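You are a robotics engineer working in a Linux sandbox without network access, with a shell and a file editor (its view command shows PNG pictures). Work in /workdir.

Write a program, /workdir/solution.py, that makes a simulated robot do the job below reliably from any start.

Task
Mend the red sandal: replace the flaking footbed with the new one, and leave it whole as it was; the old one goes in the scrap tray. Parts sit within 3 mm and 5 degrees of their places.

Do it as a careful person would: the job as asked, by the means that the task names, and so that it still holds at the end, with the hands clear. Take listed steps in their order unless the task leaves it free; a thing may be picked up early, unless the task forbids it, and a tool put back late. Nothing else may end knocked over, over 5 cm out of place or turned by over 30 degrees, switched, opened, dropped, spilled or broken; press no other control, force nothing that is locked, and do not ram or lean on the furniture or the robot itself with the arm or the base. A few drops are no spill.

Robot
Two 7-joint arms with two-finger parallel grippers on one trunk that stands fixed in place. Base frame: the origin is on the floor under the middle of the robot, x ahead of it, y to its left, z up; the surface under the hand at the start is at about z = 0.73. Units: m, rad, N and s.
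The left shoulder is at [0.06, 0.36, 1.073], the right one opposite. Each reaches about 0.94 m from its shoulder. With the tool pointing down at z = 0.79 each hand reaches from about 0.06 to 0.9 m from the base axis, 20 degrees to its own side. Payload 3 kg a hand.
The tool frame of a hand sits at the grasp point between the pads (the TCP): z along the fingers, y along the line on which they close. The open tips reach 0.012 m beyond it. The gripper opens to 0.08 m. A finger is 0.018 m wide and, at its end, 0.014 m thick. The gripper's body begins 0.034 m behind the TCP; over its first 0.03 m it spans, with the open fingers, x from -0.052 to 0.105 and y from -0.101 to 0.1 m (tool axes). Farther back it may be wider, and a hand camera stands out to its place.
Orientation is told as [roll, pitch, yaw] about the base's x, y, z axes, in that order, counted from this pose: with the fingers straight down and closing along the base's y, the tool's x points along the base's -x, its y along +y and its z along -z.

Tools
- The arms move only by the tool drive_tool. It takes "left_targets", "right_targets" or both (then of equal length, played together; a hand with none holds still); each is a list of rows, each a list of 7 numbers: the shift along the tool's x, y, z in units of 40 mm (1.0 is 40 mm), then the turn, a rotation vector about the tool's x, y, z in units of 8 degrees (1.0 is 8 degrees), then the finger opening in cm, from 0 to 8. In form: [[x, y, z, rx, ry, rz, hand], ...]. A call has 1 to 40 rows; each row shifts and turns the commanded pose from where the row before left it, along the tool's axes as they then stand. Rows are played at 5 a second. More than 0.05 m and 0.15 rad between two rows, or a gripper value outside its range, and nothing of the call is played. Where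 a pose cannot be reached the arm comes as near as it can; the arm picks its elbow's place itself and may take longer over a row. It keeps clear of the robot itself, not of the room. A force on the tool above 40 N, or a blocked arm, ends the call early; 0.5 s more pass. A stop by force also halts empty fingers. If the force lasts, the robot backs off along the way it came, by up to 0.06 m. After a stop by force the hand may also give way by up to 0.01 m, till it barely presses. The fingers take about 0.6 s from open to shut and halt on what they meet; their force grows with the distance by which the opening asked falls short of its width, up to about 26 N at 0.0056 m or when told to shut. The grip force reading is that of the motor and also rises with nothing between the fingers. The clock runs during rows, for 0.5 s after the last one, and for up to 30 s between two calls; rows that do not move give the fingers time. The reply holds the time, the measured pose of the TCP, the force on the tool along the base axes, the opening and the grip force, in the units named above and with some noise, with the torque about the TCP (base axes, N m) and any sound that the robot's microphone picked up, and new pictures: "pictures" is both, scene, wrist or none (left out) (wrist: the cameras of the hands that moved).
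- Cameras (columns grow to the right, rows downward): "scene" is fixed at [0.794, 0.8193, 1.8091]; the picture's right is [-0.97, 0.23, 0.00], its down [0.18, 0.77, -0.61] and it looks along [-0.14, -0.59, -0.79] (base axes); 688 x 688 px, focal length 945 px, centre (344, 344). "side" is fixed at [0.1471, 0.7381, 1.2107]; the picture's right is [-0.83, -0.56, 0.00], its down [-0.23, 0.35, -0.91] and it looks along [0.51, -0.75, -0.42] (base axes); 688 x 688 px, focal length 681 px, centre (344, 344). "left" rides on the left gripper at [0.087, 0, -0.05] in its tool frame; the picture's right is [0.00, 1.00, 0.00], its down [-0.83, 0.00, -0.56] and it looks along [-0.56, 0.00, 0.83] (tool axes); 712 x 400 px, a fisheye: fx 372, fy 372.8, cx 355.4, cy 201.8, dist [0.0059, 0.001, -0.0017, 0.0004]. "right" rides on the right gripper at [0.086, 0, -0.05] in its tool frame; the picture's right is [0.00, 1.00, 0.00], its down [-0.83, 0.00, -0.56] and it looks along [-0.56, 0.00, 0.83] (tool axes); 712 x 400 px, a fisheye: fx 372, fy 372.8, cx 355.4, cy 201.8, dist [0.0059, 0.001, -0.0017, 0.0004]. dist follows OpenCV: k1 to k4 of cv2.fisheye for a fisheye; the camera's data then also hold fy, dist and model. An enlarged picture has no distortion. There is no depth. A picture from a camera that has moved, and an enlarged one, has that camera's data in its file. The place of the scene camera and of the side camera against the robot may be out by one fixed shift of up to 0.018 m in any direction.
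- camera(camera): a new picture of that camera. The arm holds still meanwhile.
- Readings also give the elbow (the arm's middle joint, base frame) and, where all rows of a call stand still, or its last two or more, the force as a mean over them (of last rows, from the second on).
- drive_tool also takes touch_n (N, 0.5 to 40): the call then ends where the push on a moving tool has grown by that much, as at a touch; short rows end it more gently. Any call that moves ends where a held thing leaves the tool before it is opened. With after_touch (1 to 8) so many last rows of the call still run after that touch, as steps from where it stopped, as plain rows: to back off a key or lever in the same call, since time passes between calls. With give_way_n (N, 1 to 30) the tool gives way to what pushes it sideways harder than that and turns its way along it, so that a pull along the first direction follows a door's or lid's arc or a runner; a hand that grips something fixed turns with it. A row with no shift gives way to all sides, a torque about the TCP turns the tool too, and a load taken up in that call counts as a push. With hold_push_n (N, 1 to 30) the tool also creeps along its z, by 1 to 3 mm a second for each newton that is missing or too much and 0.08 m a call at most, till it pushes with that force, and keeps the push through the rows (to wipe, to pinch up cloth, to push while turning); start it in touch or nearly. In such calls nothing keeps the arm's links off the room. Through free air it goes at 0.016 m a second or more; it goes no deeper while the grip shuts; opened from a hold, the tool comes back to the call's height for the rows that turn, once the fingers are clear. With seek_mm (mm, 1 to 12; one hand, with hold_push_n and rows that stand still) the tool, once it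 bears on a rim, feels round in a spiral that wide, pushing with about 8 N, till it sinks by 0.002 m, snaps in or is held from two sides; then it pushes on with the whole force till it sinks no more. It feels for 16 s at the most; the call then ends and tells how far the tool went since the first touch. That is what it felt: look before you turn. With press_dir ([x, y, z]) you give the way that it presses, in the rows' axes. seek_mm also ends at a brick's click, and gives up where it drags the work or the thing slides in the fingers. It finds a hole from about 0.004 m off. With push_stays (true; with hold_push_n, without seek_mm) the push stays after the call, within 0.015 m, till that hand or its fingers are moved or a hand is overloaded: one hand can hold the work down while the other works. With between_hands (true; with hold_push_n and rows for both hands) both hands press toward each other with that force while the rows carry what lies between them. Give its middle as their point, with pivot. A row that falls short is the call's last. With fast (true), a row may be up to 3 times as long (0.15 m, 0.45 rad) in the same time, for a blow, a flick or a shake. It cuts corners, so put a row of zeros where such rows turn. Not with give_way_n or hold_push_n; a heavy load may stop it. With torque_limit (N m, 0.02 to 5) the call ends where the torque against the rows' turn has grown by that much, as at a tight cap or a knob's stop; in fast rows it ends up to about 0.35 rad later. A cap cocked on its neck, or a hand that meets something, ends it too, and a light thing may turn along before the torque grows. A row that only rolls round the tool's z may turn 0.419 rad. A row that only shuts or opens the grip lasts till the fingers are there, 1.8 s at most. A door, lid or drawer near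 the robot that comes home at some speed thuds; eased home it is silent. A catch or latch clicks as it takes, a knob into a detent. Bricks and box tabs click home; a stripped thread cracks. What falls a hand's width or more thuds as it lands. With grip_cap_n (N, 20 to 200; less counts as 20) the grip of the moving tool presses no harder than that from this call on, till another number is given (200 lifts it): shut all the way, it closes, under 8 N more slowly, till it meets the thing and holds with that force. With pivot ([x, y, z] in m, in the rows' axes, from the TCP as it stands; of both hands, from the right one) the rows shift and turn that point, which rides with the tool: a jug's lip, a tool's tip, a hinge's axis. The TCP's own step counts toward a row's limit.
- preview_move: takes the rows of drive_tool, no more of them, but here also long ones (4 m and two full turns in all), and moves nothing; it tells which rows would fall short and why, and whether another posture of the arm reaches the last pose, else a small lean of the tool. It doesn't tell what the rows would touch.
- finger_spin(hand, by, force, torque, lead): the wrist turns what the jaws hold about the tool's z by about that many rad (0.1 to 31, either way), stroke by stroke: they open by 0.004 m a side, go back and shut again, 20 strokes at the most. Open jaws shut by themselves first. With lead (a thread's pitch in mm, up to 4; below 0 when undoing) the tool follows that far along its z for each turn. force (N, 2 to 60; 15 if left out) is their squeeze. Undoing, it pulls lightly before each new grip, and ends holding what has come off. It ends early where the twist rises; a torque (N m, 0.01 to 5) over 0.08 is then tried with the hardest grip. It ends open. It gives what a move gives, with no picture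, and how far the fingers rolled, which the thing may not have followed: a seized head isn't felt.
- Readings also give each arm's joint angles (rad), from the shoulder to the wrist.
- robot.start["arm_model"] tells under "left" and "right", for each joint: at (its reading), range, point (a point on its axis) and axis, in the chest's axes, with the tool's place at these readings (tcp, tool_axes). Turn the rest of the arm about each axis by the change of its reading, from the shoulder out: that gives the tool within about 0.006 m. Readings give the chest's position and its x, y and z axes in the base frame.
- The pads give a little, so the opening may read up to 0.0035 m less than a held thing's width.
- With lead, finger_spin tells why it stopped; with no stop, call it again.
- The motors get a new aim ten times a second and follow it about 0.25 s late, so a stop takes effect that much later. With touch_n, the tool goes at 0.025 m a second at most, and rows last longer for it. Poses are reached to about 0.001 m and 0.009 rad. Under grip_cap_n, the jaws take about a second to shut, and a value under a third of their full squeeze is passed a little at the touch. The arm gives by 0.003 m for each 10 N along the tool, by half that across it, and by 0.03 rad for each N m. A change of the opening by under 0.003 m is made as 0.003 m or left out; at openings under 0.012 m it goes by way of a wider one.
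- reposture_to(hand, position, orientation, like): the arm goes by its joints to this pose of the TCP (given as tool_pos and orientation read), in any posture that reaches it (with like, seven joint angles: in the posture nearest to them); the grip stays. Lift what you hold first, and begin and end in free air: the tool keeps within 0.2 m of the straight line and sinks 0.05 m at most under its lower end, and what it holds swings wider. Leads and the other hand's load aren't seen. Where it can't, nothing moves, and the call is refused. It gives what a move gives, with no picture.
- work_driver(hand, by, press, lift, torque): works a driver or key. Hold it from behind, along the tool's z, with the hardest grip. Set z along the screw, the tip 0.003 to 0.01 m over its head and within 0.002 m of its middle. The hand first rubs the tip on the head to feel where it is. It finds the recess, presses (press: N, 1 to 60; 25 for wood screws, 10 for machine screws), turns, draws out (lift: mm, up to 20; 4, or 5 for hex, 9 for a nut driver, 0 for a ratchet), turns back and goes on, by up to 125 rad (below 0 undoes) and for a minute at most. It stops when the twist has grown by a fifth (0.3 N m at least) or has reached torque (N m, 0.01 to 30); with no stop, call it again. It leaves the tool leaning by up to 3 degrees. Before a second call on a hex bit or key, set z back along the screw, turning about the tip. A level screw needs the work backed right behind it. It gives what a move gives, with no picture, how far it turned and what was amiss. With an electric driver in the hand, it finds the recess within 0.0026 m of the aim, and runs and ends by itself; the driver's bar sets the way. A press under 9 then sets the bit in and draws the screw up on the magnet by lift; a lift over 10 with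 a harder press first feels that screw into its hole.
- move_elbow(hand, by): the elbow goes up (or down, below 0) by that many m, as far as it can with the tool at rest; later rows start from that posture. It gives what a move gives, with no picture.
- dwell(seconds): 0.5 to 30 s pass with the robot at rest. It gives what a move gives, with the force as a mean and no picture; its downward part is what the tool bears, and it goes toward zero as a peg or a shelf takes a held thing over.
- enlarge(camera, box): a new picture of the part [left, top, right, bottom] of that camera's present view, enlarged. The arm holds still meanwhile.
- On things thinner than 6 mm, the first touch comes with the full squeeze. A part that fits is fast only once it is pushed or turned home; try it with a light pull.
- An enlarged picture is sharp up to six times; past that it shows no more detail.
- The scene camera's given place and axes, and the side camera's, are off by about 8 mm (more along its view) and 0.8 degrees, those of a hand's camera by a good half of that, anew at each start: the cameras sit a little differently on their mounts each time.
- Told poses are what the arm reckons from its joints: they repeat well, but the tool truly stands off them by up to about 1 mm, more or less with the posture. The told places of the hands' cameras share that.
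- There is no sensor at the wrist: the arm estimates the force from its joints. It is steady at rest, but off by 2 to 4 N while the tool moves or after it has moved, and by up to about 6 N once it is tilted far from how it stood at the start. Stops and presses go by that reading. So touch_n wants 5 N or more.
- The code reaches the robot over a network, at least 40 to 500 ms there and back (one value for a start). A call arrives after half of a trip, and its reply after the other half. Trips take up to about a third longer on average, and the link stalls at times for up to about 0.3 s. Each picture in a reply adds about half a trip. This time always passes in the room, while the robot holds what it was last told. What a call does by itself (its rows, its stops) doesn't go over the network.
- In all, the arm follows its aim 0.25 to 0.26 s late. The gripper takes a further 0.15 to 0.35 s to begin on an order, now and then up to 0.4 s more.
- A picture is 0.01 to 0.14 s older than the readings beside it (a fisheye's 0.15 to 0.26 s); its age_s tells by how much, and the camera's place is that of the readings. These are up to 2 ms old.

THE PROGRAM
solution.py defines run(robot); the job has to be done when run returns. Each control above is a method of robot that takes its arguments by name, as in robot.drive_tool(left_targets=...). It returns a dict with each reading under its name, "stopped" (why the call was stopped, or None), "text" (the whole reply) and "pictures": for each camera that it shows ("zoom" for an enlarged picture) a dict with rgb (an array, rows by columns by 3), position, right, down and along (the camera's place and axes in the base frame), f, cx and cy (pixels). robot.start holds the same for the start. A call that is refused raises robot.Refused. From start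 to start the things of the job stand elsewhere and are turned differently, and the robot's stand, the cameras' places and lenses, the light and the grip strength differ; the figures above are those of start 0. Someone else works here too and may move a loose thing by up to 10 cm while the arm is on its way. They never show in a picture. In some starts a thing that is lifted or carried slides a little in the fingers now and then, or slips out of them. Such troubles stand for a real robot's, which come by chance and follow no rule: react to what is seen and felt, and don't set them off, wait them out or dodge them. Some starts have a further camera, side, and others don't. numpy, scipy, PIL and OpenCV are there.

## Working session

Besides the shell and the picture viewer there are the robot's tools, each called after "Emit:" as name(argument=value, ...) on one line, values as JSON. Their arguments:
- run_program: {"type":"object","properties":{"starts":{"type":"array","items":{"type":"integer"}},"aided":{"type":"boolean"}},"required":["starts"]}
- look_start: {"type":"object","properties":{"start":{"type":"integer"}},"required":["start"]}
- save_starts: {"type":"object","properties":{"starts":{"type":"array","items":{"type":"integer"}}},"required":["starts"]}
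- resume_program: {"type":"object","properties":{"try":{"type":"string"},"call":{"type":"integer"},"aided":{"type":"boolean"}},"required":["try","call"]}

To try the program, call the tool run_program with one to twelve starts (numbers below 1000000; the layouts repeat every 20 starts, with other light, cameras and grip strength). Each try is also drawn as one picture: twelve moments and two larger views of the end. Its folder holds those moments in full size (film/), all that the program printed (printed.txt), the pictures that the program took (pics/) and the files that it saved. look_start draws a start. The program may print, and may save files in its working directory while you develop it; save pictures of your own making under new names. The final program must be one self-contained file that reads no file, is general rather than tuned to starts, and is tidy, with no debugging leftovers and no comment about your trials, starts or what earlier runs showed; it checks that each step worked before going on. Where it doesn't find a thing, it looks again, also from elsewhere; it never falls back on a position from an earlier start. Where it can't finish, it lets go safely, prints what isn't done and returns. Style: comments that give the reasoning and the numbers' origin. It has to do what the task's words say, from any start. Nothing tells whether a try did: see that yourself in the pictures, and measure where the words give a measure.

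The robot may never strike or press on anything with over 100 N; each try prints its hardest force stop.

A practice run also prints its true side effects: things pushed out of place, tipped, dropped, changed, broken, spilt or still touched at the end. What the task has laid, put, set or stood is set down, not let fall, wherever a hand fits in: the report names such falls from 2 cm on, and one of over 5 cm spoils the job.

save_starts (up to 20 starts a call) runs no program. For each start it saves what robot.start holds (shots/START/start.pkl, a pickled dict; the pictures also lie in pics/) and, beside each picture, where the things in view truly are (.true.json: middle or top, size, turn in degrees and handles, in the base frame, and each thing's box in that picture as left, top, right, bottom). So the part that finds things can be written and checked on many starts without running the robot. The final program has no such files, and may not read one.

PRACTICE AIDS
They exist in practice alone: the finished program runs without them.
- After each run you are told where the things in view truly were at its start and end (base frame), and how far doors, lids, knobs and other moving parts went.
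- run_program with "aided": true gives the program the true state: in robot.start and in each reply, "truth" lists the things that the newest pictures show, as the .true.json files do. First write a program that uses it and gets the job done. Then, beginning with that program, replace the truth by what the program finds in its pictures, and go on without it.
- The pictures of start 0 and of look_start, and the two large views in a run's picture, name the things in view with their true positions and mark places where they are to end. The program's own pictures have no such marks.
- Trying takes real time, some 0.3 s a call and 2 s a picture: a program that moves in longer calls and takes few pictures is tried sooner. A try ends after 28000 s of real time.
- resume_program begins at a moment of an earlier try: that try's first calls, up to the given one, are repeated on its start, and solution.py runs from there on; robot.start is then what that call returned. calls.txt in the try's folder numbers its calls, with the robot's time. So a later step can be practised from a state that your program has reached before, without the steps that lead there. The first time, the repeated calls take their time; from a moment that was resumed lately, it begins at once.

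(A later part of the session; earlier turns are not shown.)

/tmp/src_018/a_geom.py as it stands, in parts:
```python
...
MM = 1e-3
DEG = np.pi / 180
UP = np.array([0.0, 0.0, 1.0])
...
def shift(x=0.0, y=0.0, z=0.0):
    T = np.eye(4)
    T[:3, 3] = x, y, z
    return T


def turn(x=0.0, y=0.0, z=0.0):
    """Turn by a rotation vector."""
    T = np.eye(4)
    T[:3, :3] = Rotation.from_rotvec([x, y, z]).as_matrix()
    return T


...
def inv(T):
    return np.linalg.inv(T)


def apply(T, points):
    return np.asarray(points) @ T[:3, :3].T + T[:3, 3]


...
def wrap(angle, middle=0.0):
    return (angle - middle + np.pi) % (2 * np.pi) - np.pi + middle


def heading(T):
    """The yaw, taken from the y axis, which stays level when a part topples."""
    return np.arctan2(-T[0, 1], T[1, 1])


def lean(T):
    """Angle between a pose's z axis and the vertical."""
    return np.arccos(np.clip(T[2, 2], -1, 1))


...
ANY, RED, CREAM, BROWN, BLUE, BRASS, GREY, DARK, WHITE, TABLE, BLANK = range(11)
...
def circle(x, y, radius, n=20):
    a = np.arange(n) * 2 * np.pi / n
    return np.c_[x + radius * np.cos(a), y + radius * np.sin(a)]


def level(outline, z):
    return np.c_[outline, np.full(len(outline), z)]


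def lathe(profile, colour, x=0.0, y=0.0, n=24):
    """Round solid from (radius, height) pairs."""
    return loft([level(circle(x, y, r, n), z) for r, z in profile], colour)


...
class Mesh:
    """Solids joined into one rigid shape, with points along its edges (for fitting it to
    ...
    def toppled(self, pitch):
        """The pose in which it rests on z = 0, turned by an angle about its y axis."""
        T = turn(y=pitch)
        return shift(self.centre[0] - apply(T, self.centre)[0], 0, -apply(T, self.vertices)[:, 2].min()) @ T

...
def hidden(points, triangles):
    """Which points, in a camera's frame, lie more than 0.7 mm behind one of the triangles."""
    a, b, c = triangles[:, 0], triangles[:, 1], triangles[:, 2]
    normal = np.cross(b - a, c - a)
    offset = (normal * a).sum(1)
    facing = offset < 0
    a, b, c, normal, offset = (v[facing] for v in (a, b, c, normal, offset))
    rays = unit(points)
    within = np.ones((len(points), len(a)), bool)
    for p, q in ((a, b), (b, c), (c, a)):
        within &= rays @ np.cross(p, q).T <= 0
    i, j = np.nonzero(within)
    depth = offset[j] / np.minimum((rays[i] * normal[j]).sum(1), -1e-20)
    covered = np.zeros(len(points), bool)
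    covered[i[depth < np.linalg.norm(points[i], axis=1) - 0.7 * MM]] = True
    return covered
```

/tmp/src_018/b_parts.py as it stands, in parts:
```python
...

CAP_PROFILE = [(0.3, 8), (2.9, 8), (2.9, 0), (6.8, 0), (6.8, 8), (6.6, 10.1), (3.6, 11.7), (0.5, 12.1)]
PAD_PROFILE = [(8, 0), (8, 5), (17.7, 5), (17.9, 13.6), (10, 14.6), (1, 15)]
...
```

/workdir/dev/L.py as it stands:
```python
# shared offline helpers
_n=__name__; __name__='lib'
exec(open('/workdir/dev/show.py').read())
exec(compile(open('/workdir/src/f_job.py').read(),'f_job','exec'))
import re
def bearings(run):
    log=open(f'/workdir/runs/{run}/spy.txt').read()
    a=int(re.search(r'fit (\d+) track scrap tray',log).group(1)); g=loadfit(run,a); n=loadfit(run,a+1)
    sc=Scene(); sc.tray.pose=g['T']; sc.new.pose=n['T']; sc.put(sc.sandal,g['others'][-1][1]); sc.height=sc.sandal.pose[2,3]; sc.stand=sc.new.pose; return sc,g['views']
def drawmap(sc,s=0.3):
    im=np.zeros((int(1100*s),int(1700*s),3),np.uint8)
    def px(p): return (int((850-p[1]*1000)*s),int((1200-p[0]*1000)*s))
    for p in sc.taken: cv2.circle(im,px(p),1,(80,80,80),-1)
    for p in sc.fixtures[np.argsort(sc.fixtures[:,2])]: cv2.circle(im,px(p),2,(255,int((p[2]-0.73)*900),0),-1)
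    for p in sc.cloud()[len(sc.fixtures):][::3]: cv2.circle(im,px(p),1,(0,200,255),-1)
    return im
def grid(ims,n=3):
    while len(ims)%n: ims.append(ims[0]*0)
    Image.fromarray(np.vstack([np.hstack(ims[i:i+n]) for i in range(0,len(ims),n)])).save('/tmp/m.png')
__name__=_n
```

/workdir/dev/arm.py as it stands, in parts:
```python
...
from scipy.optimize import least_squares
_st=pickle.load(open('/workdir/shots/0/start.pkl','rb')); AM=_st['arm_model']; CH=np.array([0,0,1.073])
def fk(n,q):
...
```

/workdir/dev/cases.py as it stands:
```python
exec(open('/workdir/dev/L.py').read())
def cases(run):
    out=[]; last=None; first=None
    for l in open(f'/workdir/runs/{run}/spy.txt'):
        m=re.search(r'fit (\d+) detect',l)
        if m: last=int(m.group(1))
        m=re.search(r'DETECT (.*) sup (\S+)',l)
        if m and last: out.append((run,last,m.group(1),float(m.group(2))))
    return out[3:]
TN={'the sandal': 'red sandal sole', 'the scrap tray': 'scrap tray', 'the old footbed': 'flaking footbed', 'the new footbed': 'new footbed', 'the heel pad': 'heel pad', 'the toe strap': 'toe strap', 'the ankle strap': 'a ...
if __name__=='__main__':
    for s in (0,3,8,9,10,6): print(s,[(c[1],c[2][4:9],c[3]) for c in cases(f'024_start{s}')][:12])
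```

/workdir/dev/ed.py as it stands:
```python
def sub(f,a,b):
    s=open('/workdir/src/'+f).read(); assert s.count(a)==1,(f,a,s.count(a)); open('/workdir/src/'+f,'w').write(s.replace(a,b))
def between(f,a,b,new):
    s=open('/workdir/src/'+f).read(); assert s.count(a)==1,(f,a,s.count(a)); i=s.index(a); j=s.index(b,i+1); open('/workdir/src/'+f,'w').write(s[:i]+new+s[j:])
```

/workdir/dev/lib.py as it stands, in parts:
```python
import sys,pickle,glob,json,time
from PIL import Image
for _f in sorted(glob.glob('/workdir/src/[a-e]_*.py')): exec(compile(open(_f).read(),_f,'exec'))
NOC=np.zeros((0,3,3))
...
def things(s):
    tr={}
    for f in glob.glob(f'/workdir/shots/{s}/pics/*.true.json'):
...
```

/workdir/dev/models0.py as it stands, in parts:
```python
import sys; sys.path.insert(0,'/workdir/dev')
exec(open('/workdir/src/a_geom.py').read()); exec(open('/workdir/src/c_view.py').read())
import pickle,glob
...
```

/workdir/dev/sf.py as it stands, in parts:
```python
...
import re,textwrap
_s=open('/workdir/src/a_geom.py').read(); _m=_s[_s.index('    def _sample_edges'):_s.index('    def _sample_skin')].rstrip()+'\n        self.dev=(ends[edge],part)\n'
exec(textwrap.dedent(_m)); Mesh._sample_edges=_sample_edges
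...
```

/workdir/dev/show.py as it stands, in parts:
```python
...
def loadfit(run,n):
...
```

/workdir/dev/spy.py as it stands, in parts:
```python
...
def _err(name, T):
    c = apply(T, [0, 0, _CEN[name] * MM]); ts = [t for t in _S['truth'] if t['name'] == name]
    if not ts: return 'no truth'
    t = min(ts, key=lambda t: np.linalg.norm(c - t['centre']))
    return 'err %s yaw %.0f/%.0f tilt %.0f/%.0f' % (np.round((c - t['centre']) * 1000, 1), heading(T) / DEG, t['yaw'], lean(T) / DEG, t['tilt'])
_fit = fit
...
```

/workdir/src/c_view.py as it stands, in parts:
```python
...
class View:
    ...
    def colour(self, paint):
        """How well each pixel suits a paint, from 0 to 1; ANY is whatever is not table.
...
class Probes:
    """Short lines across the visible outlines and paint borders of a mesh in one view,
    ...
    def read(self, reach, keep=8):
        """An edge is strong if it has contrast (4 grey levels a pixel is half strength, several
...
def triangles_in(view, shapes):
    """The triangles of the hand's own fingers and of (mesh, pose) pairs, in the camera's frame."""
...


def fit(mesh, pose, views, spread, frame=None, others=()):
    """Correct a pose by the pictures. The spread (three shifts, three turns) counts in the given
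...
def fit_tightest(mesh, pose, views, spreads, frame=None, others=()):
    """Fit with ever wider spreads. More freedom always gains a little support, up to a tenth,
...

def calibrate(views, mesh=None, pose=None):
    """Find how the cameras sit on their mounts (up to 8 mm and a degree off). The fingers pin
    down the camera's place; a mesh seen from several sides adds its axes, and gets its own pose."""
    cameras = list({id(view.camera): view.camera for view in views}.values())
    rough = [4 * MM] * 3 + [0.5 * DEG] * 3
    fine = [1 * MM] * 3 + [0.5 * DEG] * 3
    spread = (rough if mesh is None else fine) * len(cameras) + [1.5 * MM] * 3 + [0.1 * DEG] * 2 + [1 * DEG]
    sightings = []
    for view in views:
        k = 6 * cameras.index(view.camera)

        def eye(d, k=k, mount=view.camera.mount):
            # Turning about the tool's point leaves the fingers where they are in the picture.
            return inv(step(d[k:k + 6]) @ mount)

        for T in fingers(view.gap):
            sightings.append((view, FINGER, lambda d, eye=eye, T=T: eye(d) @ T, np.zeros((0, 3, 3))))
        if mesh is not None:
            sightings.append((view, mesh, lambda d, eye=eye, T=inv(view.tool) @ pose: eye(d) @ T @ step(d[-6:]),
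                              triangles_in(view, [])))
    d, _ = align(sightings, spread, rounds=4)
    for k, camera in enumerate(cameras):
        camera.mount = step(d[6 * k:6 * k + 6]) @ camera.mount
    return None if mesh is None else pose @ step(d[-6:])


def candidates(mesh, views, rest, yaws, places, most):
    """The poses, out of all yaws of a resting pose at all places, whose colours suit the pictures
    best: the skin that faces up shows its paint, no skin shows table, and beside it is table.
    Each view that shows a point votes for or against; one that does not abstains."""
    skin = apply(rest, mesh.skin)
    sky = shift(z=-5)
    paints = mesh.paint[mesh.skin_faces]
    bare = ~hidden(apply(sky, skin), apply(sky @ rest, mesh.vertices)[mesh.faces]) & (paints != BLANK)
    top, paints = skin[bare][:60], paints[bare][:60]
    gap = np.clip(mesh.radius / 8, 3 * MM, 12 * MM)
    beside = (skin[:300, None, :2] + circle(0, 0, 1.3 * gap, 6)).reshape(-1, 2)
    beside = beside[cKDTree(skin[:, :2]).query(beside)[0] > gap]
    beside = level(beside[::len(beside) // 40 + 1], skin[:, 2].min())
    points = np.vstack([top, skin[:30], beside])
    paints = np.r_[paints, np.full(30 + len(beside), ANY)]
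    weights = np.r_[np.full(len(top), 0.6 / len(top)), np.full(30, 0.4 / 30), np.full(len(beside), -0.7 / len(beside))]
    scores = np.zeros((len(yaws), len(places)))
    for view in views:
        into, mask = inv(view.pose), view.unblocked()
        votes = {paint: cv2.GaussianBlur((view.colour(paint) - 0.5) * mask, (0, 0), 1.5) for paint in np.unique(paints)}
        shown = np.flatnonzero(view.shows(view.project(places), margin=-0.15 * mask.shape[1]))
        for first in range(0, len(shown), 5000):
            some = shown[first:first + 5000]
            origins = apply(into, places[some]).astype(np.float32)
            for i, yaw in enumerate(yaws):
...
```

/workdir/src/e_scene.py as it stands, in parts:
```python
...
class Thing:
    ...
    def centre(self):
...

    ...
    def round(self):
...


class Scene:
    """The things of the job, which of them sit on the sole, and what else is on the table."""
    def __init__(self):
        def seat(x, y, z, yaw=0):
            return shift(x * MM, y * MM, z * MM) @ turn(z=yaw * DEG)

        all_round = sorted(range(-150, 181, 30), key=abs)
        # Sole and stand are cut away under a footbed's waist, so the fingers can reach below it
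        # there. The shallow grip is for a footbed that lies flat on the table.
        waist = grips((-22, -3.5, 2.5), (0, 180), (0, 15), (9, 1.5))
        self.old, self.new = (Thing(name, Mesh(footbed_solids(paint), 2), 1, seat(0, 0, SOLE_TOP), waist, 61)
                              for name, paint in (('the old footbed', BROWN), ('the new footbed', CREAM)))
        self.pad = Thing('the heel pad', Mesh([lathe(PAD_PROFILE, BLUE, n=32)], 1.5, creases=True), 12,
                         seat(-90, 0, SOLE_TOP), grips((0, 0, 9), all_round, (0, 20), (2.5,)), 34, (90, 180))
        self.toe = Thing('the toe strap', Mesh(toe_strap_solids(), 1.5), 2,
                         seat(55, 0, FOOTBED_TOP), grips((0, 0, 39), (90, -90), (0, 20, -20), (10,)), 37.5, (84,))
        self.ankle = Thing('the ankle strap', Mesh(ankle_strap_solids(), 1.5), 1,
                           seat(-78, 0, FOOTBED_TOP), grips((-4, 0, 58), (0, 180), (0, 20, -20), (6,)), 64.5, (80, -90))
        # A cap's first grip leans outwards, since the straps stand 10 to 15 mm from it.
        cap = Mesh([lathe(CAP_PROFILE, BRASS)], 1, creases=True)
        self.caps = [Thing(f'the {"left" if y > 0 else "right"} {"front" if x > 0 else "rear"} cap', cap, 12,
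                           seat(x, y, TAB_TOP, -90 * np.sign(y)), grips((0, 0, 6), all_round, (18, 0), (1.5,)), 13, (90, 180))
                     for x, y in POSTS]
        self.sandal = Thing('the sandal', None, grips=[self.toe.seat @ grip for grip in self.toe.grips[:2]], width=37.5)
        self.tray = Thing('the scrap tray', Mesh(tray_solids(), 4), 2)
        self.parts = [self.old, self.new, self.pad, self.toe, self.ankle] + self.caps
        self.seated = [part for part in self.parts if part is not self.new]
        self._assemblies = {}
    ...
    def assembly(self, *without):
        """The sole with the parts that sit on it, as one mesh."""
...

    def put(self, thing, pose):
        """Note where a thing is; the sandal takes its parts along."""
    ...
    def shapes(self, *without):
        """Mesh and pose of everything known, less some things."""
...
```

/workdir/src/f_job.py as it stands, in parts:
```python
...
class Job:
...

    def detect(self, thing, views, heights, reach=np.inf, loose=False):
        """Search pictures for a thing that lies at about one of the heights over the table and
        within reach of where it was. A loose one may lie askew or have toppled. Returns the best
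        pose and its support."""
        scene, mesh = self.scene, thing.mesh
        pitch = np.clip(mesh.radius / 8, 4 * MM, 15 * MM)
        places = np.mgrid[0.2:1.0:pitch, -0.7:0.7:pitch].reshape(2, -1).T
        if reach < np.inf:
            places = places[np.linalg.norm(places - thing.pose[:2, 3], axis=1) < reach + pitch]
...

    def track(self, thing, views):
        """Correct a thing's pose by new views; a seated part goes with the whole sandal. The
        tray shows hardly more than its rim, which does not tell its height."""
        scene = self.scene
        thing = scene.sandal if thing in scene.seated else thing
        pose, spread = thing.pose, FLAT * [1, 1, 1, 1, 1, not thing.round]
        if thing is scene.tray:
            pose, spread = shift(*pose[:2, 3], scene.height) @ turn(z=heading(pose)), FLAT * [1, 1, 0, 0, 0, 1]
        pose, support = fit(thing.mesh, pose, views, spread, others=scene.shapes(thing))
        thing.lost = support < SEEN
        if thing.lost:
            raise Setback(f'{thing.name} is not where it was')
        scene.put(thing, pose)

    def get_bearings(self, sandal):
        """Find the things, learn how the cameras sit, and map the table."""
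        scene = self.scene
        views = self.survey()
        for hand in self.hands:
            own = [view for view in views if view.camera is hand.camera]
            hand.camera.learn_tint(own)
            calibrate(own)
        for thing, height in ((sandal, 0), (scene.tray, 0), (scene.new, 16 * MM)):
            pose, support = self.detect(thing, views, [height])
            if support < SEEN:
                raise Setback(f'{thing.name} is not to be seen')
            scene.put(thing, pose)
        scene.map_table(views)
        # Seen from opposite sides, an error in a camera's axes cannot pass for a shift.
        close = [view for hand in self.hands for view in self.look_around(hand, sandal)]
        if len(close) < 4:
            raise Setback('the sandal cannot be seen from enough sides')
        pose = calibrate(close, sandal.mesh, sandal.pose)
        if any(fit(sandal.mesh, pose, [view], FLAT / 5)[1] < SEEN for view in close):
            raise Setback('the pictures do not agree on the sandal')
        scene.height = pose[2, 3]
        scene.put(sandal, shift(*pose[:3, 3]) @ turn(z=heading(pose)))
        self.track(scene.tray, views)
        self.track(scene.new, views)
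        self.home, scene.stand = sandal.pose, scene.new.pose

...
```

View /tmp/m.png

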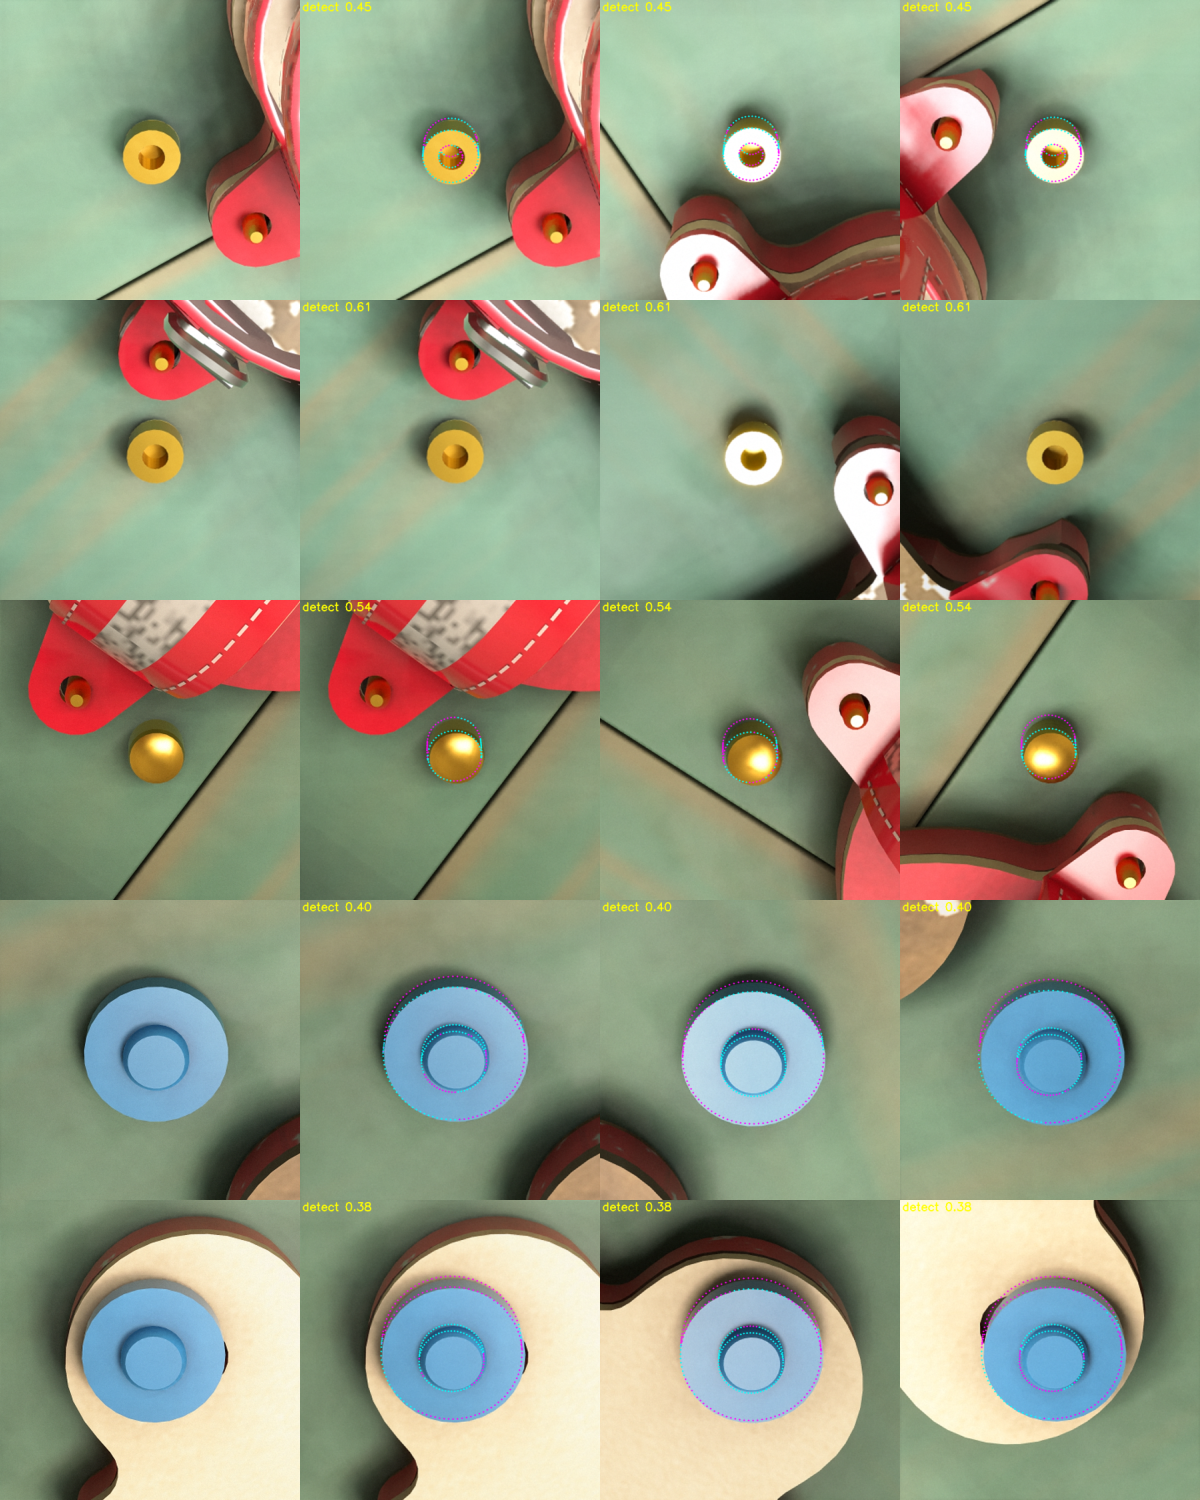

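```bash
cd /workdir; cat > /tmp/t6.py <<'E'
exec(open('/workdir/dev/cases.py').read().split('if __name')[0].split('\n',1)[1].join(["exec(open('/workdir/dev/L.py').read())\n",""]))
f=loadfit('024_start3',84)
print([t for t in f['views'][-1].truth if t['name'] in('heel pad','brass cap')])
def length(mesh,T,views,others):
    return sum(Probes(v,mesh,inv(v.pose)@T,triangles_in(v,others)).weight.sum() for v in views)/len(views)*1000
for run,n,nm in [('024_start9',128,'c'),('024_start9',168,'c'),('024_start8',130,'c'),('024_start8',110,'c'),('024_start0',163,'c'),('024_start0',60,'c'),('024_start8',64,'c'),('024_start6',71,'c'),('024_start3',64,'p'),('024_start3',84,'p'),('024_start3',165,'p')]:
    f=loadfit(run,n); m=f['mesh']; tn='brass cap' if nm=='c' else 'heel pad'
    ts=[t for v in f['views'] for t in v.truth if t['name']==tn]
    t=min(ts,key=lambda t:np.linalg.norm(t['centre']-f['T'][:3,3])); out=[]
    for a in (0,180):
        T=shift(*t['centre'])@turn(y=a*DEG)@shift(*-m.centre)
        for sp in ([2*MM,2*MM,0.7*MM,.1*DEG,.1*DEG,0],[2*MM,2*MM,3*MM,.1*DEG,.1*DEG,0]):
            P,s=fit(m,T,f['views'],np.array(sp),others=f['others']); out.append('%d: s %.2f dz %.1f L %.0f'%(a,s,(P-T)[2,3]*1000,length(m,P,f['views'],f['others'])))
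    print(run,n,nm,t['tilt'],' | '.join(out))
E
python3 /tmp/t6.py
```

```text
[{'name': 'heel pad', 'centre': [0.345, -0.028, 0.737], 'size': [0.036, 0.036, 0.015], 'yaw': -161.0, 'tilt': 180, 'foot_top_z': [0.73, 0.745]}, {'name': 'brass cap', 'centre': [0.595, -0.09, 0.736], 'size': [0.014, 0.014, 0.012], 'yaw': 89.0, 'tilt': 0, 'foot_top_z': [0.73, 0.741]}, {'name': 'brass cap', 'centre': [0.52, 0.089, 0.736], 'size': [0.014, 0.014, 0.012], 'yaw': -1.0, 'tilt': 0, 'foot_top_z': [0.73, 0.741]}, {'name': 'brass cap', 'centre': [0.401, -0.075, 0.736], 'size': [0.014, 0.014, 0.012], 'yaw': -1.0, 'tilt': 0, 'foot_top_z': [0.73, 0.741]}, {'name': 'brass cap', 'centre': [0.475, 0.09, 0.736], 'size': [0.014, 0.014, 0.012], 'yaw': -1.0, 'tilt': 0, 'foot_top_z': [0.73, 0.741]}]
024_start9 128 c 180 0: s 0.47 dz 2.8 L 71 | 0: s 0.48 dz 3.3 L 71 | 180: s 0.46 dz 1.0 L 93 | 180: s 0.46 dz 1.1 L 93
024_start9 168 c 180 0: s 0.42 dz 2.4 L 71 | 0: s 0.42 dz 2.9 L 71 | 180: s 0.41 dz 0.5 L 92 | 180: s 0.41 dz 0.6 L 92
024_start8 130 c 0 0: s 0.00 dz -0.1 L 1 | 0: s 0.51 dz 1.3 L 9 | 180: s 0.48 dz -0.4 L 6 | 180: s 0.53 dz -3.2 L 2
024_start8 110 c 180 0: s 0.43 dz 2.5 L 71 | 0: s 0.43 dz 3.2 L 71 | 180: s 0.41 dz 0.9 L 92 | 180: s 0.41 dz 1.0 L 92
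024_start0 163 c 0 0: s 0.58 dz 2.1 L 69 | 0: s 0.58 dz 2.4 L 69 | 180: s 0.46 dz -0.0 L 92 | 180: s 0.46 dz -0.1 L 92
024_start0 60 c 0 0: s 0.63 dz 1.2 L 69 | 0: s 0.62 dz 1.3 L 69 | 180: s 0.49 dz -1.0 L 91 | 180: s 0.49 dz -1.1 L 91
024_start8 64 c 0 0: s 0.47 dz 1.3 L 71 | 0: s 0.47 dz 1.4 L 71 | 180: s 0.40 dz -0.8 L 91 | 180: s 0.40 dz -0.9 L 91
024_start6 71 c 0 0: s 0.48 dz 1.0 L 70 | 0: s 0.48 dz 1.1 L 70 | 180: s 0.39 dz -1.1 L 89 | 180: s 0.39 dz -1.2 L 88
024_start3 64 p 180 0: s 0.55 dz -0.7 L 127 | 0: s 0.55 dz -0.8 L 127 | 180: s 0.44 dz 2.8 L 200 | 180: s 0.44 dz 3.0 L 200
024_start3 84 p 180 0: s 0.44 dz -1.8 L 162 | 0: s 0.44 dz -1.9 L 162 | 180: s 0.40 dz 1.6 L 238 | 180: s 0.40 dz 1.7 L 239
024_start3 165 p 180 0: s 0.43 dz -1.2 L 159 | 0: s 0.43 dz -1.3 L 159 | 180: s 0.39 dz 2.2 L 240 | 180: s 0.39 dz 2.3 L 240
```

```bash
cd /workdir; cat > /tmp/t7.py <<'E'
exec(open('/workdir/dev/L.py').read())
def load(run,n,tn):
    f=loadfit(run,n); ts=[t for v in f['views'] for t in v.truth if t['name']==tn]
    t=min(ts,key=lambda t:np.linalg.norm(t['centre']-f['T'][:3,3])); f['t']=t
    f['views']=[v for v in f['views'] if v.lens.get('model')!='fisheye']; return f
def tracks(name,runs):
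    out=[]
    for r in runs:
        m=re.search(r'fit (\d+) track '+name,open(f'/workdir/runs/{r}/spy.txt').read()); out.append(load(r,int(m.group(1)),name))
    return out
def score(m,fs):
    ss=[];dz=[]
    for f in fs:
        t=f['t']; T=shift(*t['centre'])@turn(y=t['tilt']*DEG)@shift(*-m.centre)
        P,s=fit(m,T,f['views'],np.array([1.5*MM,1.5*MM,1.5*MM if len(f['views'])>1 else 0.7*MM,.1*DEG,.1*DEG,0]),others=f['others']); ss.append(s); dz.append((P-T)[2,3]*1000)
    return np.array(ss),np.array(dz)
which=sys.argv[1]
if which=='p':
    fs=[load('024_start3',n,'heel pad') for n in (64,84,165)]+tracks('heel pad',['020_start0','020_start3','020_start5','020_start8'])
    x=np.array([8,5,17.7,17.9,13.6]); st=np.array([.2,.4,.2,.2,.6])
    mk=lambda x:Mesh([lathe([(x[0],0),(x[0],x[1]),(x[2],x[1]),(x[3],x[4]),(10,14.6),(1,15)],BLUE,n=32)],1.5,creases=True)
else:
    fs=[load(r,n,'brass cap') for r,n in [('024_start9',128),('024_start9',168),('024_start8',110),('024_start0',163),('024_start0',60),('024_start8',64)]]+tracks('brass cap',['020_start0','020_start3','020_start5'])
    x=np.array([2.9,6.8,6.6,10.1]); st=np.array([.15,.1,.15,.4])
    mk=lambda x:Mesh([lathe([(0.3,8),(x[0],8),(x[0],0),(x[1],0),(x[2],x[3]),(3.6,11.7),(0.5,12.1)],[[BLANK]]+[[BRASS]]*5)],1,creases=True)
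ss,dz=score(mk(x),fs); best=ss.mean(); print(x,ss.round(2),dz.round(1))
for it in range(2):
    for i in range(len(x)):
        for sg in (1,-1):
            while True:
                y=x.copy(); y[i]+=sg*st[i]; ss,dz=score(mk(y),fs)
                if ss.mean()>best+0.001: best,x=ss.mean(),y; print(x.round(2),ss.round(2),dz.round(1),flush=True)
                else: break
E
(timeout 550 python3 /tmp/t7.py p > /tmp/p.txt 2>&1 &  timeout 550 python3 /tmp/t7.py c > /tmp/c.txt 2>&1; wait); cat /tmp/p.txt /tmp/c.txt
```

```text
[ 8.   5.  17.7 17.9 13.6] [0.41 0.36 0.35 0.7  0.68 0.68 0.59] [3.1 2.1 2.7 0.6 0.6 0.9 0.6]
[ 2.9  6.8  6.6 10.1] [0.43 0.39 0.4  0.56 0.6  0.46 0.69 0.63 0.64] [1.3 0.9 1.4 2.7 1.6 1.6 0.2 0.2 0.4]
[ 2.9  6.9  6.6 10.1] [0.44 0.4  0.41 0.55 0.59 0.46 0.69 0.64 0.65] [1.3 0.9 1.4 2.7 1.7 1.6 0.1 0.1 0.3]
```

```bash
cd /workdir; cat > /tmp/t8.py <<'E'
exec(open('/tmp/t7.py').read().split("which=")[0])
def length(mesh,T,views,others):
    return sum(Probes(v,mesh,inv(v.pose)@T,triangles_in(v,others)).weight.sum() for v in views)/len(views)*1000
cap=Mesh([lathe([(0.3,8),(3,8),(3,0),(6.85,0),(6.6,10.1),(3.6,11.7),(0.5,12.1)],[[BLANK]]+[[BRASS]]*5)],1,creases=True)
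pad=Scene().pad.mesh
fs=[(pad,load('024_start3',n,'heel pad')) for n in (64,84,165)]+[(pad,f) for f in tracks('heel pad',['020_start0','020_start3'])]
fs+=[(cap,load(r,n,'brass cap')) for r,n in [('024_start9',128),('024_start9',168),('024_start8',110),('024_start0',163),('024_start0',60),('024_start8',64),('024_start6',71)]]
for m,f in fs:
    t=f['t']; out=[]
    for v in f['views']:
        r=[]
        for a in (0,180):
            T=shift(*t['centre'])@turn(y=a*DEG)@shift(*-m.centre)
            P,s=fit(m,T,[v],np.array([2*MM,2*MM,2*MM,.1*DEG,.1*DEG,0]),others=f['others']); r+=[s,length(m,P,[v],f['others'])]
        out.append('%.2f/%.2f (%.2f)'%(r[0],r[2],(r[2]*r[3]-r[0]*r[1])/(r[3]-r[1])))
    print('pad' if m is pad else 'cap',t['tilt'],' | '.join(out))
E
python3 /tmp/t8.py
```

```text
pad 180 0.62/0.52 (0.37) | 0.35/0.43 (0.49) | 0.69/0.52 (0.16)
pad 180 0.55/0.46 (0.28) | 0.33/0.36 (0.42) | 0.68/0.50 (0.12)
pad 180 0.61/0.47 (0.19) | 0.36/0.37 (0.39) | 0.65/0.48 (0.14)
pad 0 0.69/0.41 (-0.17)
pad 0 0.67/0.44 (-0.05)
cap 180 0.50/0.63 (1.13) | 0.31/0.44 (0.96) | 0.30/0.41 (0.83)
cap 180 0.51/0.64 (1.12) | 0.30/0.42 (0.90) | 0.32/0.46 (1.00)
cap 180 0.30/0.43 (0.94) | 0.33/0.46 (0.98) | 0.50/0.63 (1.17)
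cap 0 0.74/0.54 (-0.15) | 0.70/0.54 (0.00) | 0.74/0.58 (-0.00)
cap 0 0.68/0.55 (0.06) | 0.74/0.51 (-0.33) | 0.73/0.52 (-0.27)
cap 0 0.55/0.41 (-0.15) | 0.59/0.42 (-0.20) | 0.63/0.46 (-0.18)
cap 0 0.60/0.39 (-0.42) | 0.58/0.43 (-0.15) | 0.64/0.44 (-0.34)
```

```bash
cd /workdir; grep -A12 "find \['the old" runs/024_start6/spy.txt | grep -v reposture | cut -c1-170 | head -14; grep -B3 -A6 "unload" runs/024_start6/spy.txt | grep -v reposture| cut -c1-170 | head -12;  python3 dev/show.py 024_start6 117:0 117:1 117:2 125:0
```

```text
[311 473s] find ['the old footbed'] real 629
[320 483s]   fit 110 detect flaking footbed sup 0.34 moved [-0.7  0.  -5.8] [-0.   0.   0.2] err [-115.   250.4   10.2] yaw -2/-10 tilt 0/0
[320 483s]   fit 111 detect flaking footbed sup 0.41 moved [ -1.    0.3 -12.9] [5.3 3.1 1. ] err [-115.1  250.5    3.1] yaw -1/-10 tilt 6/0
[320 483s]   fit 112 detect flaking footbed sup 0.14 moved [ 0.4  3.7 -8.4] [ 0.  -0.   1.3] err [-99.6  32.7  12.7] yaw -89/-10 tilt 0/0
[320 483s]   fit 113 detect flaking footbed sup 0.14 moved [ 0.2  4.5 -8.6] [ 3.6 -5.1  0.9] err [-100.    33.3   12.5] yaw -89/-10 tilt 6/0
[320 483s]   fit 114 detect flaking footbed sup 0.09 moved [-1.   8.3  3.5] [-0.  -0.   0.8] err [-86.    7.3  24.6] yaw 61/-10 tilt 0/0
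[320 483s]   fit 115 detect flaking footbed sup 0.09 moved [0.9 7.2 7.6] [ 3.8 -0.7  0.4] err [-84.1   6.   28.7] yaw 60/-10 tilt 4/0
[320 483s]   fit 116 detect flaking footbed sup 0.13 moved [14.8 -3.  -4.9] [ 0.  -0.1  1.5] err [-55.2  11.   16.2] yaw 32/-10 tilt 0/0
[320 483s]   fit 117 detect flaking footbed sup 0.13 moved [ 8.2 -2.5  6.4] [-0.9 -1.  -1.7] err [-61.9  11.6  27.6] yaw 28/-10 tilt 1/0
[320 483s]   DETECT the old footbed sup 0.41 [0.5   0.002 0.737] err [-115.1  250.5    3.1] yaw -1/-10 tilt 6/0
[332 499s]   fit 118 detect flaking footbed sup 0.31 moved [-0.4  0.  -5.1] [-0.1 -0.   0.1] err [-114.6  250.4   10.8] yaw -2/-10 tilt 0/0
[332 499s]   fit 119 detect flaking footbed sup 0.32 moved [-0.4 -0.1 -5.1] [-0.3  0.   0.1] err [-114.6  250.3   10.9] yaw -2/-10 tilt 0/0
[332 499s]   fit 120 detect flaking footbed sup 0.44 moved [ 0.6 -3.4 -2.1] [ 0.1  0.1 -1. ] err [-114.4  250.6   -2.9] yaw -1/-10 tilt 0/0
--
[303 462s]   fit 106 detect scrap tray sup 0.25 moved [ 4.1  4.3 -4.2] [ 0.1  0.1 22.7] err [ -3.9 -11.7  -3.6] yaw 163/-101 tilt 0/0
[303 462s]   DETECT the scrap tray sup 0.55 [ 0.615 -0.253  0.726] err [ 1.8 -4.5 -4. ] yaw 170/-101 tilt 0/0
[303 462s]   fit 107 track scrap tray sup 0.49 moved [0.5 3.9 0. ] [ 0.   0.  -0.4] err [ 2.4 -0.5  0.6] yaw 169/-101 tilt 0/0
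[303 462s] unload ['right'] real 619
[307 468s]   fit 108 see_hold flaking footbed sup 0.60 moved [-0. -0. -0.] [-0.   0.1 -0. ] err [0.6 0.1 0.3] yaw -10/-10 tilt 0/1
[307 468s]   fit 109 see_hold flaking footbed sup 0.60 moved [-0.  -0.  -0.3] [ 0.  -0.1  0. ] err [0.5 0.1 0.6] yaw -10/-10 tilt 1/1
[308 470s]   creep right  at [ 0.593 -0.249  0.75 ] [  0.   0. -11.] off [0.2 0.4 0.6] F 1.4
[311 473s] find ['the old footbed'] real 629
[320 483s]   fit 110 detect flaking footbed sup 0.34 moved [-0.7  0.  -5.8] [-0.   0.   0.2] err [-115.   250.4   10.2] yaw -2/-10 tilt 0/0
[320 483s]   fit 111 detect flaking footbed sup 0.41 moved [ -1.    0.3 -12.9] [5.3 3.1 1. ] err [-115.1  250.5    3.1] yaw -1/-10 tilt 6/0
--
[390 634s]      gaps [59.8, 77.5] [array([0.598, 0.338, 0.776]), array([ 0.57, -0.34,  1.01])]
```

View /tmp/m.png

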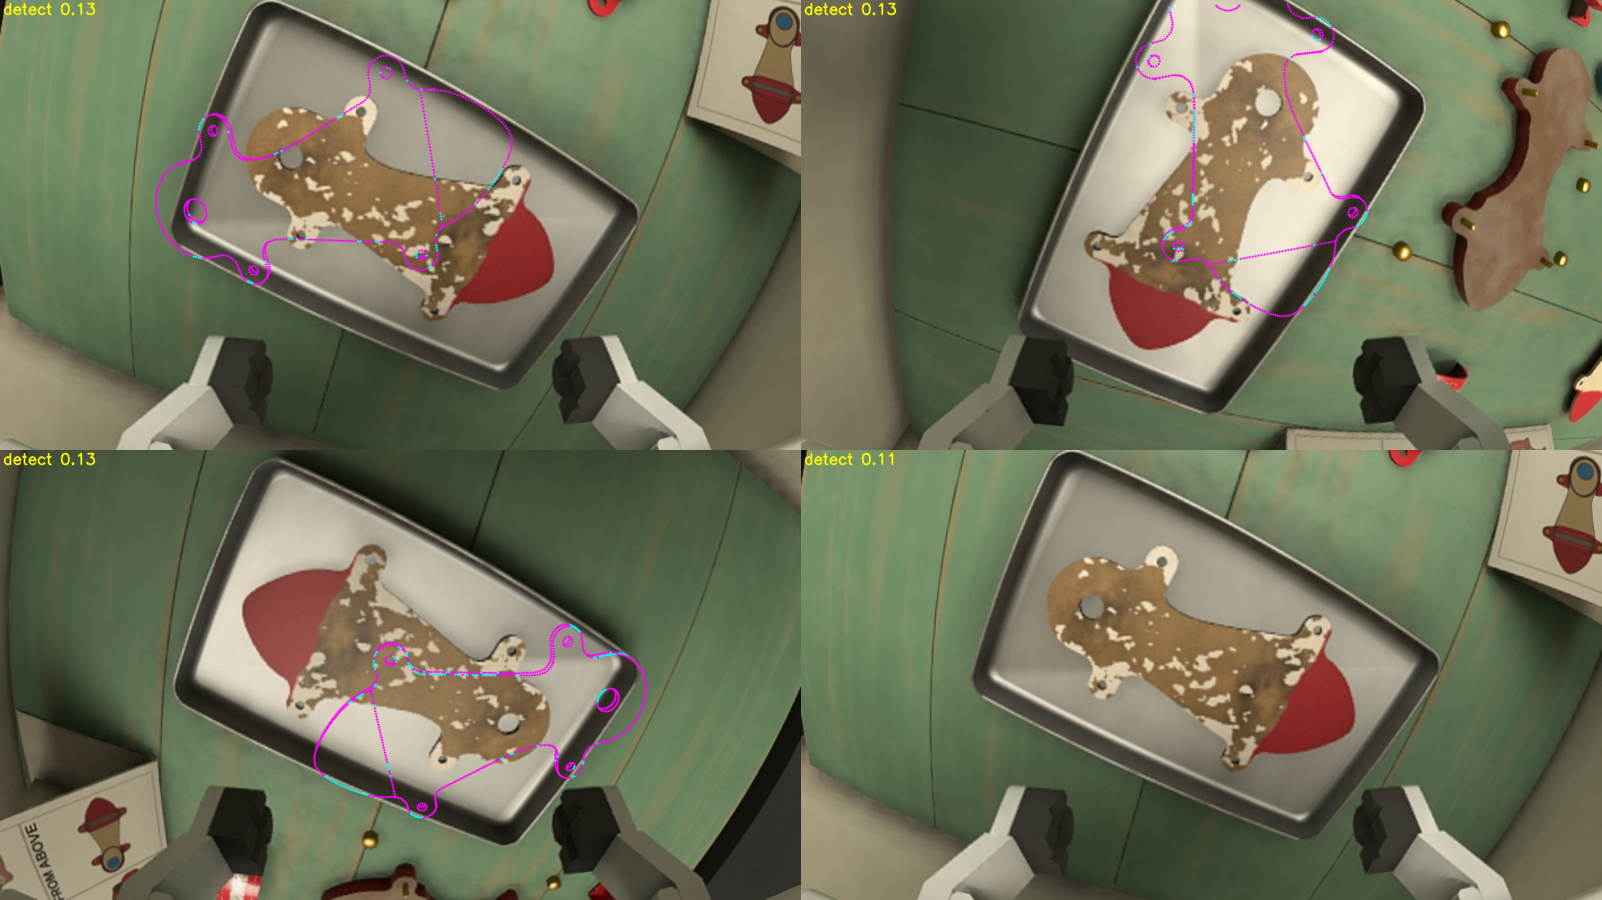

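```bash
cd /workdir; cp -r src /tmp/src_024; python3 - <<'E'
exec(open('dev/ed.py').read())
# ---- meshes
sub('b_parts.py',"CAP_PROFILE = [(0.3, 8), (2.9, 8), (2.9, 0), (6.8, 0), (6.8, 8), (6.6, 10.1), (3.6, 11.7), (0.5, 12.1)]",
"CAP_PROFILE = [(0.3, 8), (3, 8), (3, 0), (6.8, 0), (6.8, 8), (6.6, 10.1), (3.6, 11.7), (0.5, 12.1)]")
sub('e_scene.py',"cap = Mesh([lathe(CAP_PROFILE, BRASS)], 1, creases=True)","cap = Mesh([lathe(CAP_PROFILE, [[BLANK]] + [[BRASS]] * 6)], 1, creases=True)")
sub('a_geom.py','''    covered[i[depth < np.linalg.norm(points[i], axis=1) - 0.7 * MM]] = True
    return covered
''','''    covered[i[depth < np.linalg.norm(points[i], axis=1) - 0.7 * MM]] = True
    return covered


def roofed(points, shapes):
    """Which points have one of the (mesh, pose) pairs over them, as seen from far above."""
    sky = inv(shift(*points.mean(0) + 5 * UP))
    return hidden(apply(sky, points), np.concatenate([apply(sky @ T, mesh.vertices)[mesh.faces] for mesh, T in shapes]))
''')
# ---- search
between('c_view.py','''    """The poses, out of all yaws''','''    scores = np.zeros((len(yaws)''','''    """The poses, out of all yaws of a resting pose at all places, whose colours suit the pictures
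    best: the skin that faces up shows its paint, no skin shows table, and beside it is table or
    at least another colour. Each view that shows a point votes for or against it."""
    skin = apply(rest, mesh.skin)
    paints = mesh.paint[mesh.skin_faces]
    bare = ~roofed(skin, [(mesh, rest)]) & (paints != BLANK)
    top, paints = skin[bare][:60], paints[bare][:60]
    gap = np.clip(mesh.radius / 8, 3 * MM, 12 * MM)
    beside = (skin[:300, None, :2] + circle(0, 0, 1.3 * gap, 6)).reshape(-1, 2)
    beside = beside[cKDTree(skin[:, :2]).query(beside)[0] > gap]
    beside = level(beside[::len(beside) // 40 + 1], skin[:, 2].min())
    points = np.vstack([top, skin[:30], beside])
    paints = np.r_[paints, np.full(30, ANY), np.resize([ANY, np.bincount(paints).argmax()], len(beside))]
    weights = np.r_[np.full(len(top), 0.6 / len(top)), np.full(30, 0.4 / 30), np.full(len(beside), -0.7 / len(beside))]
''')
sub('c_view.py','''def calibrate(views,''','''def explained(mesh, pose, views, others):
    """The length of edge that a round mesh near a pose accounts for, less the tenth that chance
    gives. Views disagree by up to a millimetre, more than an edge is wide, so each is fitted alone."""
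    total = 0.0
    for view in views:
        found, support = fit(mesh, pose, [view], [2 * MM] * 3 + [0] * 3, others=others)
        total += (support - 0.1) * Probes(view, mesh, inv(view.pose) @ found, triangles_in(view, others)).weight.sum()
    return total


def calibrate(views,''')
between('f_job.py','    def detect(self','    def track(self','''    def detect(self, thing, views, height=0.0):
        """Search pictures of the whole table for a thing that lies flat at about a height over
        it. Returns the best pose and its support."""
        return self.search(thing, views, [np.eye(4)], [height], np.inf)

    def search(self, thing, views, rests, heights, reach):
        """Try the resting poses at the heights and at all yaws, within reach of where the thing
        was; fit the likeliest to the edges. Returns the best pose and its support."""
        scene, mesh = self.scene, thing.mesh
        loose = self.home is not None and thing in scene.parts
        others = scene.shapes(thing) if loose else []
        twins = [part.centre for part in scene.parts if loose and part is not thing]
        pitch = np.clip(mesh.radius / 8, 4 * MM, 15 * MM)
        stride = max(10 * DEG, pitch / mesh.radius)
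        grid = np.mgrid[0.2:1.0:pitch, -0.7:0.7:pitch].reshape(2, -1).T
        if reach < np.inf:
            grid = grid[np.linalg.norm(grid - thing.centre[:2], axis=1) < reach + pitch]
        if thing in scene.caps:
            grid = grid[cKDTree(np.array(twins)[:, :2]).query(grid)[0] > 10 * MM]
        guesses = [(0.0, thing.pose), (0.0, scene.sandal.pose @ thing.seat)] if loose else []
        for height in heights:
            places = level(grid, scene.height + height)
            if thing.round:
                # It makes much the same spot however it lies, which spares the search elsewhere.
                spots = [pose[:3, 3] for _, pose in candidates(mesh, views, np.eye(4), np.zeros(1), places, 4)]
                places = places[cKDTree(spots).query(places)[0] < 12 * MM]
            for rest in rests:
                yaws = np.arange(0, 2 * np.pi / (thing.symmetry if abs(rest[2, 2]) > 0.99 else 1), stride)
                guesses += candidates(mesh, views, rest, yaws, places, 3 if len(rests) < 5 else 1)
        spreads = [np.array([pitch / 2, pitch / 2, 3 * MM, 0.1 * DEG, 0.1 * DEG, 0.4 * stride]),
                   np.array([pitch / 2, pitch / 2, 6 * MM, 6 * DEG, 6 * DEG, 0.4 * stride])][:1 + loose]
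        fits = [(thing.pose, 0.0, -np.inf)]
        for score, guess in guesses:
            pose, support = fit_tightest(mesh, guess, views, spreads, shift(*apply(guess, mesh.centre)), others)
            # A footbed also fits the other one and the sole, a cap any of its three twins.
            if not loose or (roofed(apply(pose, mesh.skin[:100]), others).mean() < 0.5
                             and np.linalg.norm(twins - apply(pose, mesh.centre), axis=1).min() > 8 * MM):
                fits.append((pose, support, score))
        pose, support, _ = max(fits, key=lambda f: f[1] + 0.2 * f[2] / len(views))
        if thing.pose is not None and lean(pose) < 45 * DEG:
            # Of the turns that look alike, it keeps the one nearest to what it had.
            pose = min((pose @ turn(z=2 * np.pi * k / thing.symmetry) for k in range(thing.symmetry)),
                       key=lambda T: abs(wrap(heading(T) - heading(thing.pose))))
        return pose, support

''')
E
python3 - <<'E'
import re
s=open('/workdir/src/f_job.py').read()
i=s.index('    def detect(self'); j=s.index('    def search(self')
s=s[:i]+s[j:].replace('def search(self, thing, views, rests, heights, reach):','def detect(self, thing, views, rests, heights, reach=np.inf):')
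s=s.replace('"""Try the resting poses at the heights and at all yaws, within reach of where the thing\n        was; fit the likeliest to the edges. Returns the best pose and its support."""','"""Search pictures for a thing in one of the resting poses, at any yaw, at about one of the\n        heights over the table and within reach of where it was. Returns the best pose and its support."""')
s=s.replace("self.detect(thing, views, [height])","self.detect(thing, views, [np.eye(4)], [height])")
open('/workdir/src/f_job.py','w').write(s)
E
cat > /tmp/t9.py <<'E'
exec(open('/workdir/dev/L.py').read())
class R:
    start=pickle.load(open('/workdir/shots/0/start.pkl','rb'))
    class Refused(Exception): pass
TN={'old': 'flaking footbed', 'new': 'new footbed', 'pad': 'heel pad', 'toe': 'toe strap', 'ankle': 'ankle strap','cap':'brass cap'}
CEN={'flaking footbed': 2.5, 'new footbed': 2.5, 'heel pad': 7.5, 'toe strap': 20.5, 'ankle strap': 32, 'brass cap': 6}
def setup(run,n,kind):
    """job whose scene is that of the recorded fit"""
    raw=pickle.load(open(f'/workdir/runs/{run}/fit{n}.pkl','rb')); f=loadfit(run,n); job=Job(R); sc=job.scene; al=sc.parts+[sc.tray]
    job.home=np.eye(4); sc.height=0.7307
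    for k,T in raw['others']:
        if isinstance(k,tuple): sc.seated=[sc.parts[i] for i in k]; sc.sandal.mesh=sc.assembly(); sc.put(sc.sandal,T)
    free=[c for c in sc.caps if c not in sc.seated]
    for k,T in raw['others']:
        if not isinstance(k,tuple): (free.pop(0) if k==5 else al[k]).pose=T
    thing=free[0] if kind=='cap' else getattr(sc,kind)
    ts=[t for v in f['views'] for t in v.truth if t['name']==TN[kind]]
    oc=[c.centre for c in sc.caps if c is not thing]
    t=max(ts,key=lambda t:np.linalg.norm(np.array(oc)-t['centre'],axis=1).min()) if kind=='cap' else ts[-1]
    return job,thing,f['views'],t
def err(T,t): return 'err %s yaw %.0f/%.0f tilt %.0f/%.0f'%(np.round((apply(T,[0,0,CEN[t['name']]*MM])-t['centre'])*1000,1),heading(T)/DEG,t['yaw'],lean(T)/DEG,t['tilt'])
E
cp /tmp/t9.py dev/T.py; cat > /tmp/t10.py <<'E'
exec(open('/workdir/dev/T.py').read())
C=[('024_start6',117,'old'),('024_start3',125,'pad'),('024_start3',64,'pad'),('024_start9',108,'cap'),('024_start8',90,'cap'),('024_start0',143,'cap'),('024_start8',44,'cap'),('024_start10',56,'ankle')]
for run,n,kind in C[int(sys.argv[1])::2]:
    job,th,vs,t=setup(run,n,kind); th.pose=shift(*np.array(t['centre'])+[0.03,-0.03,0.03]); t0=time.time()
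    T,s=job.detect(th,vs,th.rests,(2*MM,24*MM),0.16); print(run,kind,'%.2f'%s,err(T,t),'%.0fs'%(time.time()-t0),flush=True)
    if kind=='ankle':
        rests=[th.mesh.toppled(0)]
        rests=[]
        for a in np.arange(0,360,60):
            Rr=turn(*(25*DEG*np.array([np.cos(a*DEG),np.sin(a*DEG),0]))); c=apply(Rr,th.mesh.centre); rests.append(shift(-c[0],-c[1],-apply(Rr,th.mesh.vertices)[:,2].min())@Rr)
        t0=time.time(); T,s=job.detect(th,vs,rests,(2*MM,14*MM),0.16); print(run,kind,'askew %.2f'%s,err(T,t),'%.0fs'%(time.time()-t0),flush=True)
E
(python3 /tmp/t10.py 0 > /tmp/a.txt 2>&1 & python3 /tmp/t10.py 1 > /tmp/b.txt 2>&1; wait); cat /tmp/a.txt /tmp/b.txt
```

```text
024_start6 old 0.47 err [0.5 0.2 0.2] yaw -10/-10 tilt 0/0 13s
024_start3 pad 0.56 err [ 0.  -0.7 -0.8] yaw 12/-161 tilt 0/180 32s
024_start8 cap 0.44 err [-0.  -0.2  4.2] yaw -2/64 tilt 0/180 29s
024_start8 cap 0.47 err [ 0.3 -0.1  1.6] yaw 0/-1 tilt 0/0 22s
024_start3 pad 0.41 err [-0.1 -0.3 -1.4] yaw 13/-159 tilt 0/180 31s
024_start9 cap 0.43 err [-0.8  1.2  3.5] yaw -5/-115 tilt 0/180 24s
024_start0 cap 0.57 err [-0.5 -1.   2.2] yaw 1/44 tilt 0/0 30s
024_start10 ankle 0.23 err [1.7 1.4 3.1] yaw -11/-11 tilt 13/28 22s
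024_start10 ankle askew 0.52 err [-0.3  0.6  0.3] yaw -4/-11 tilt 28/28 18s
```

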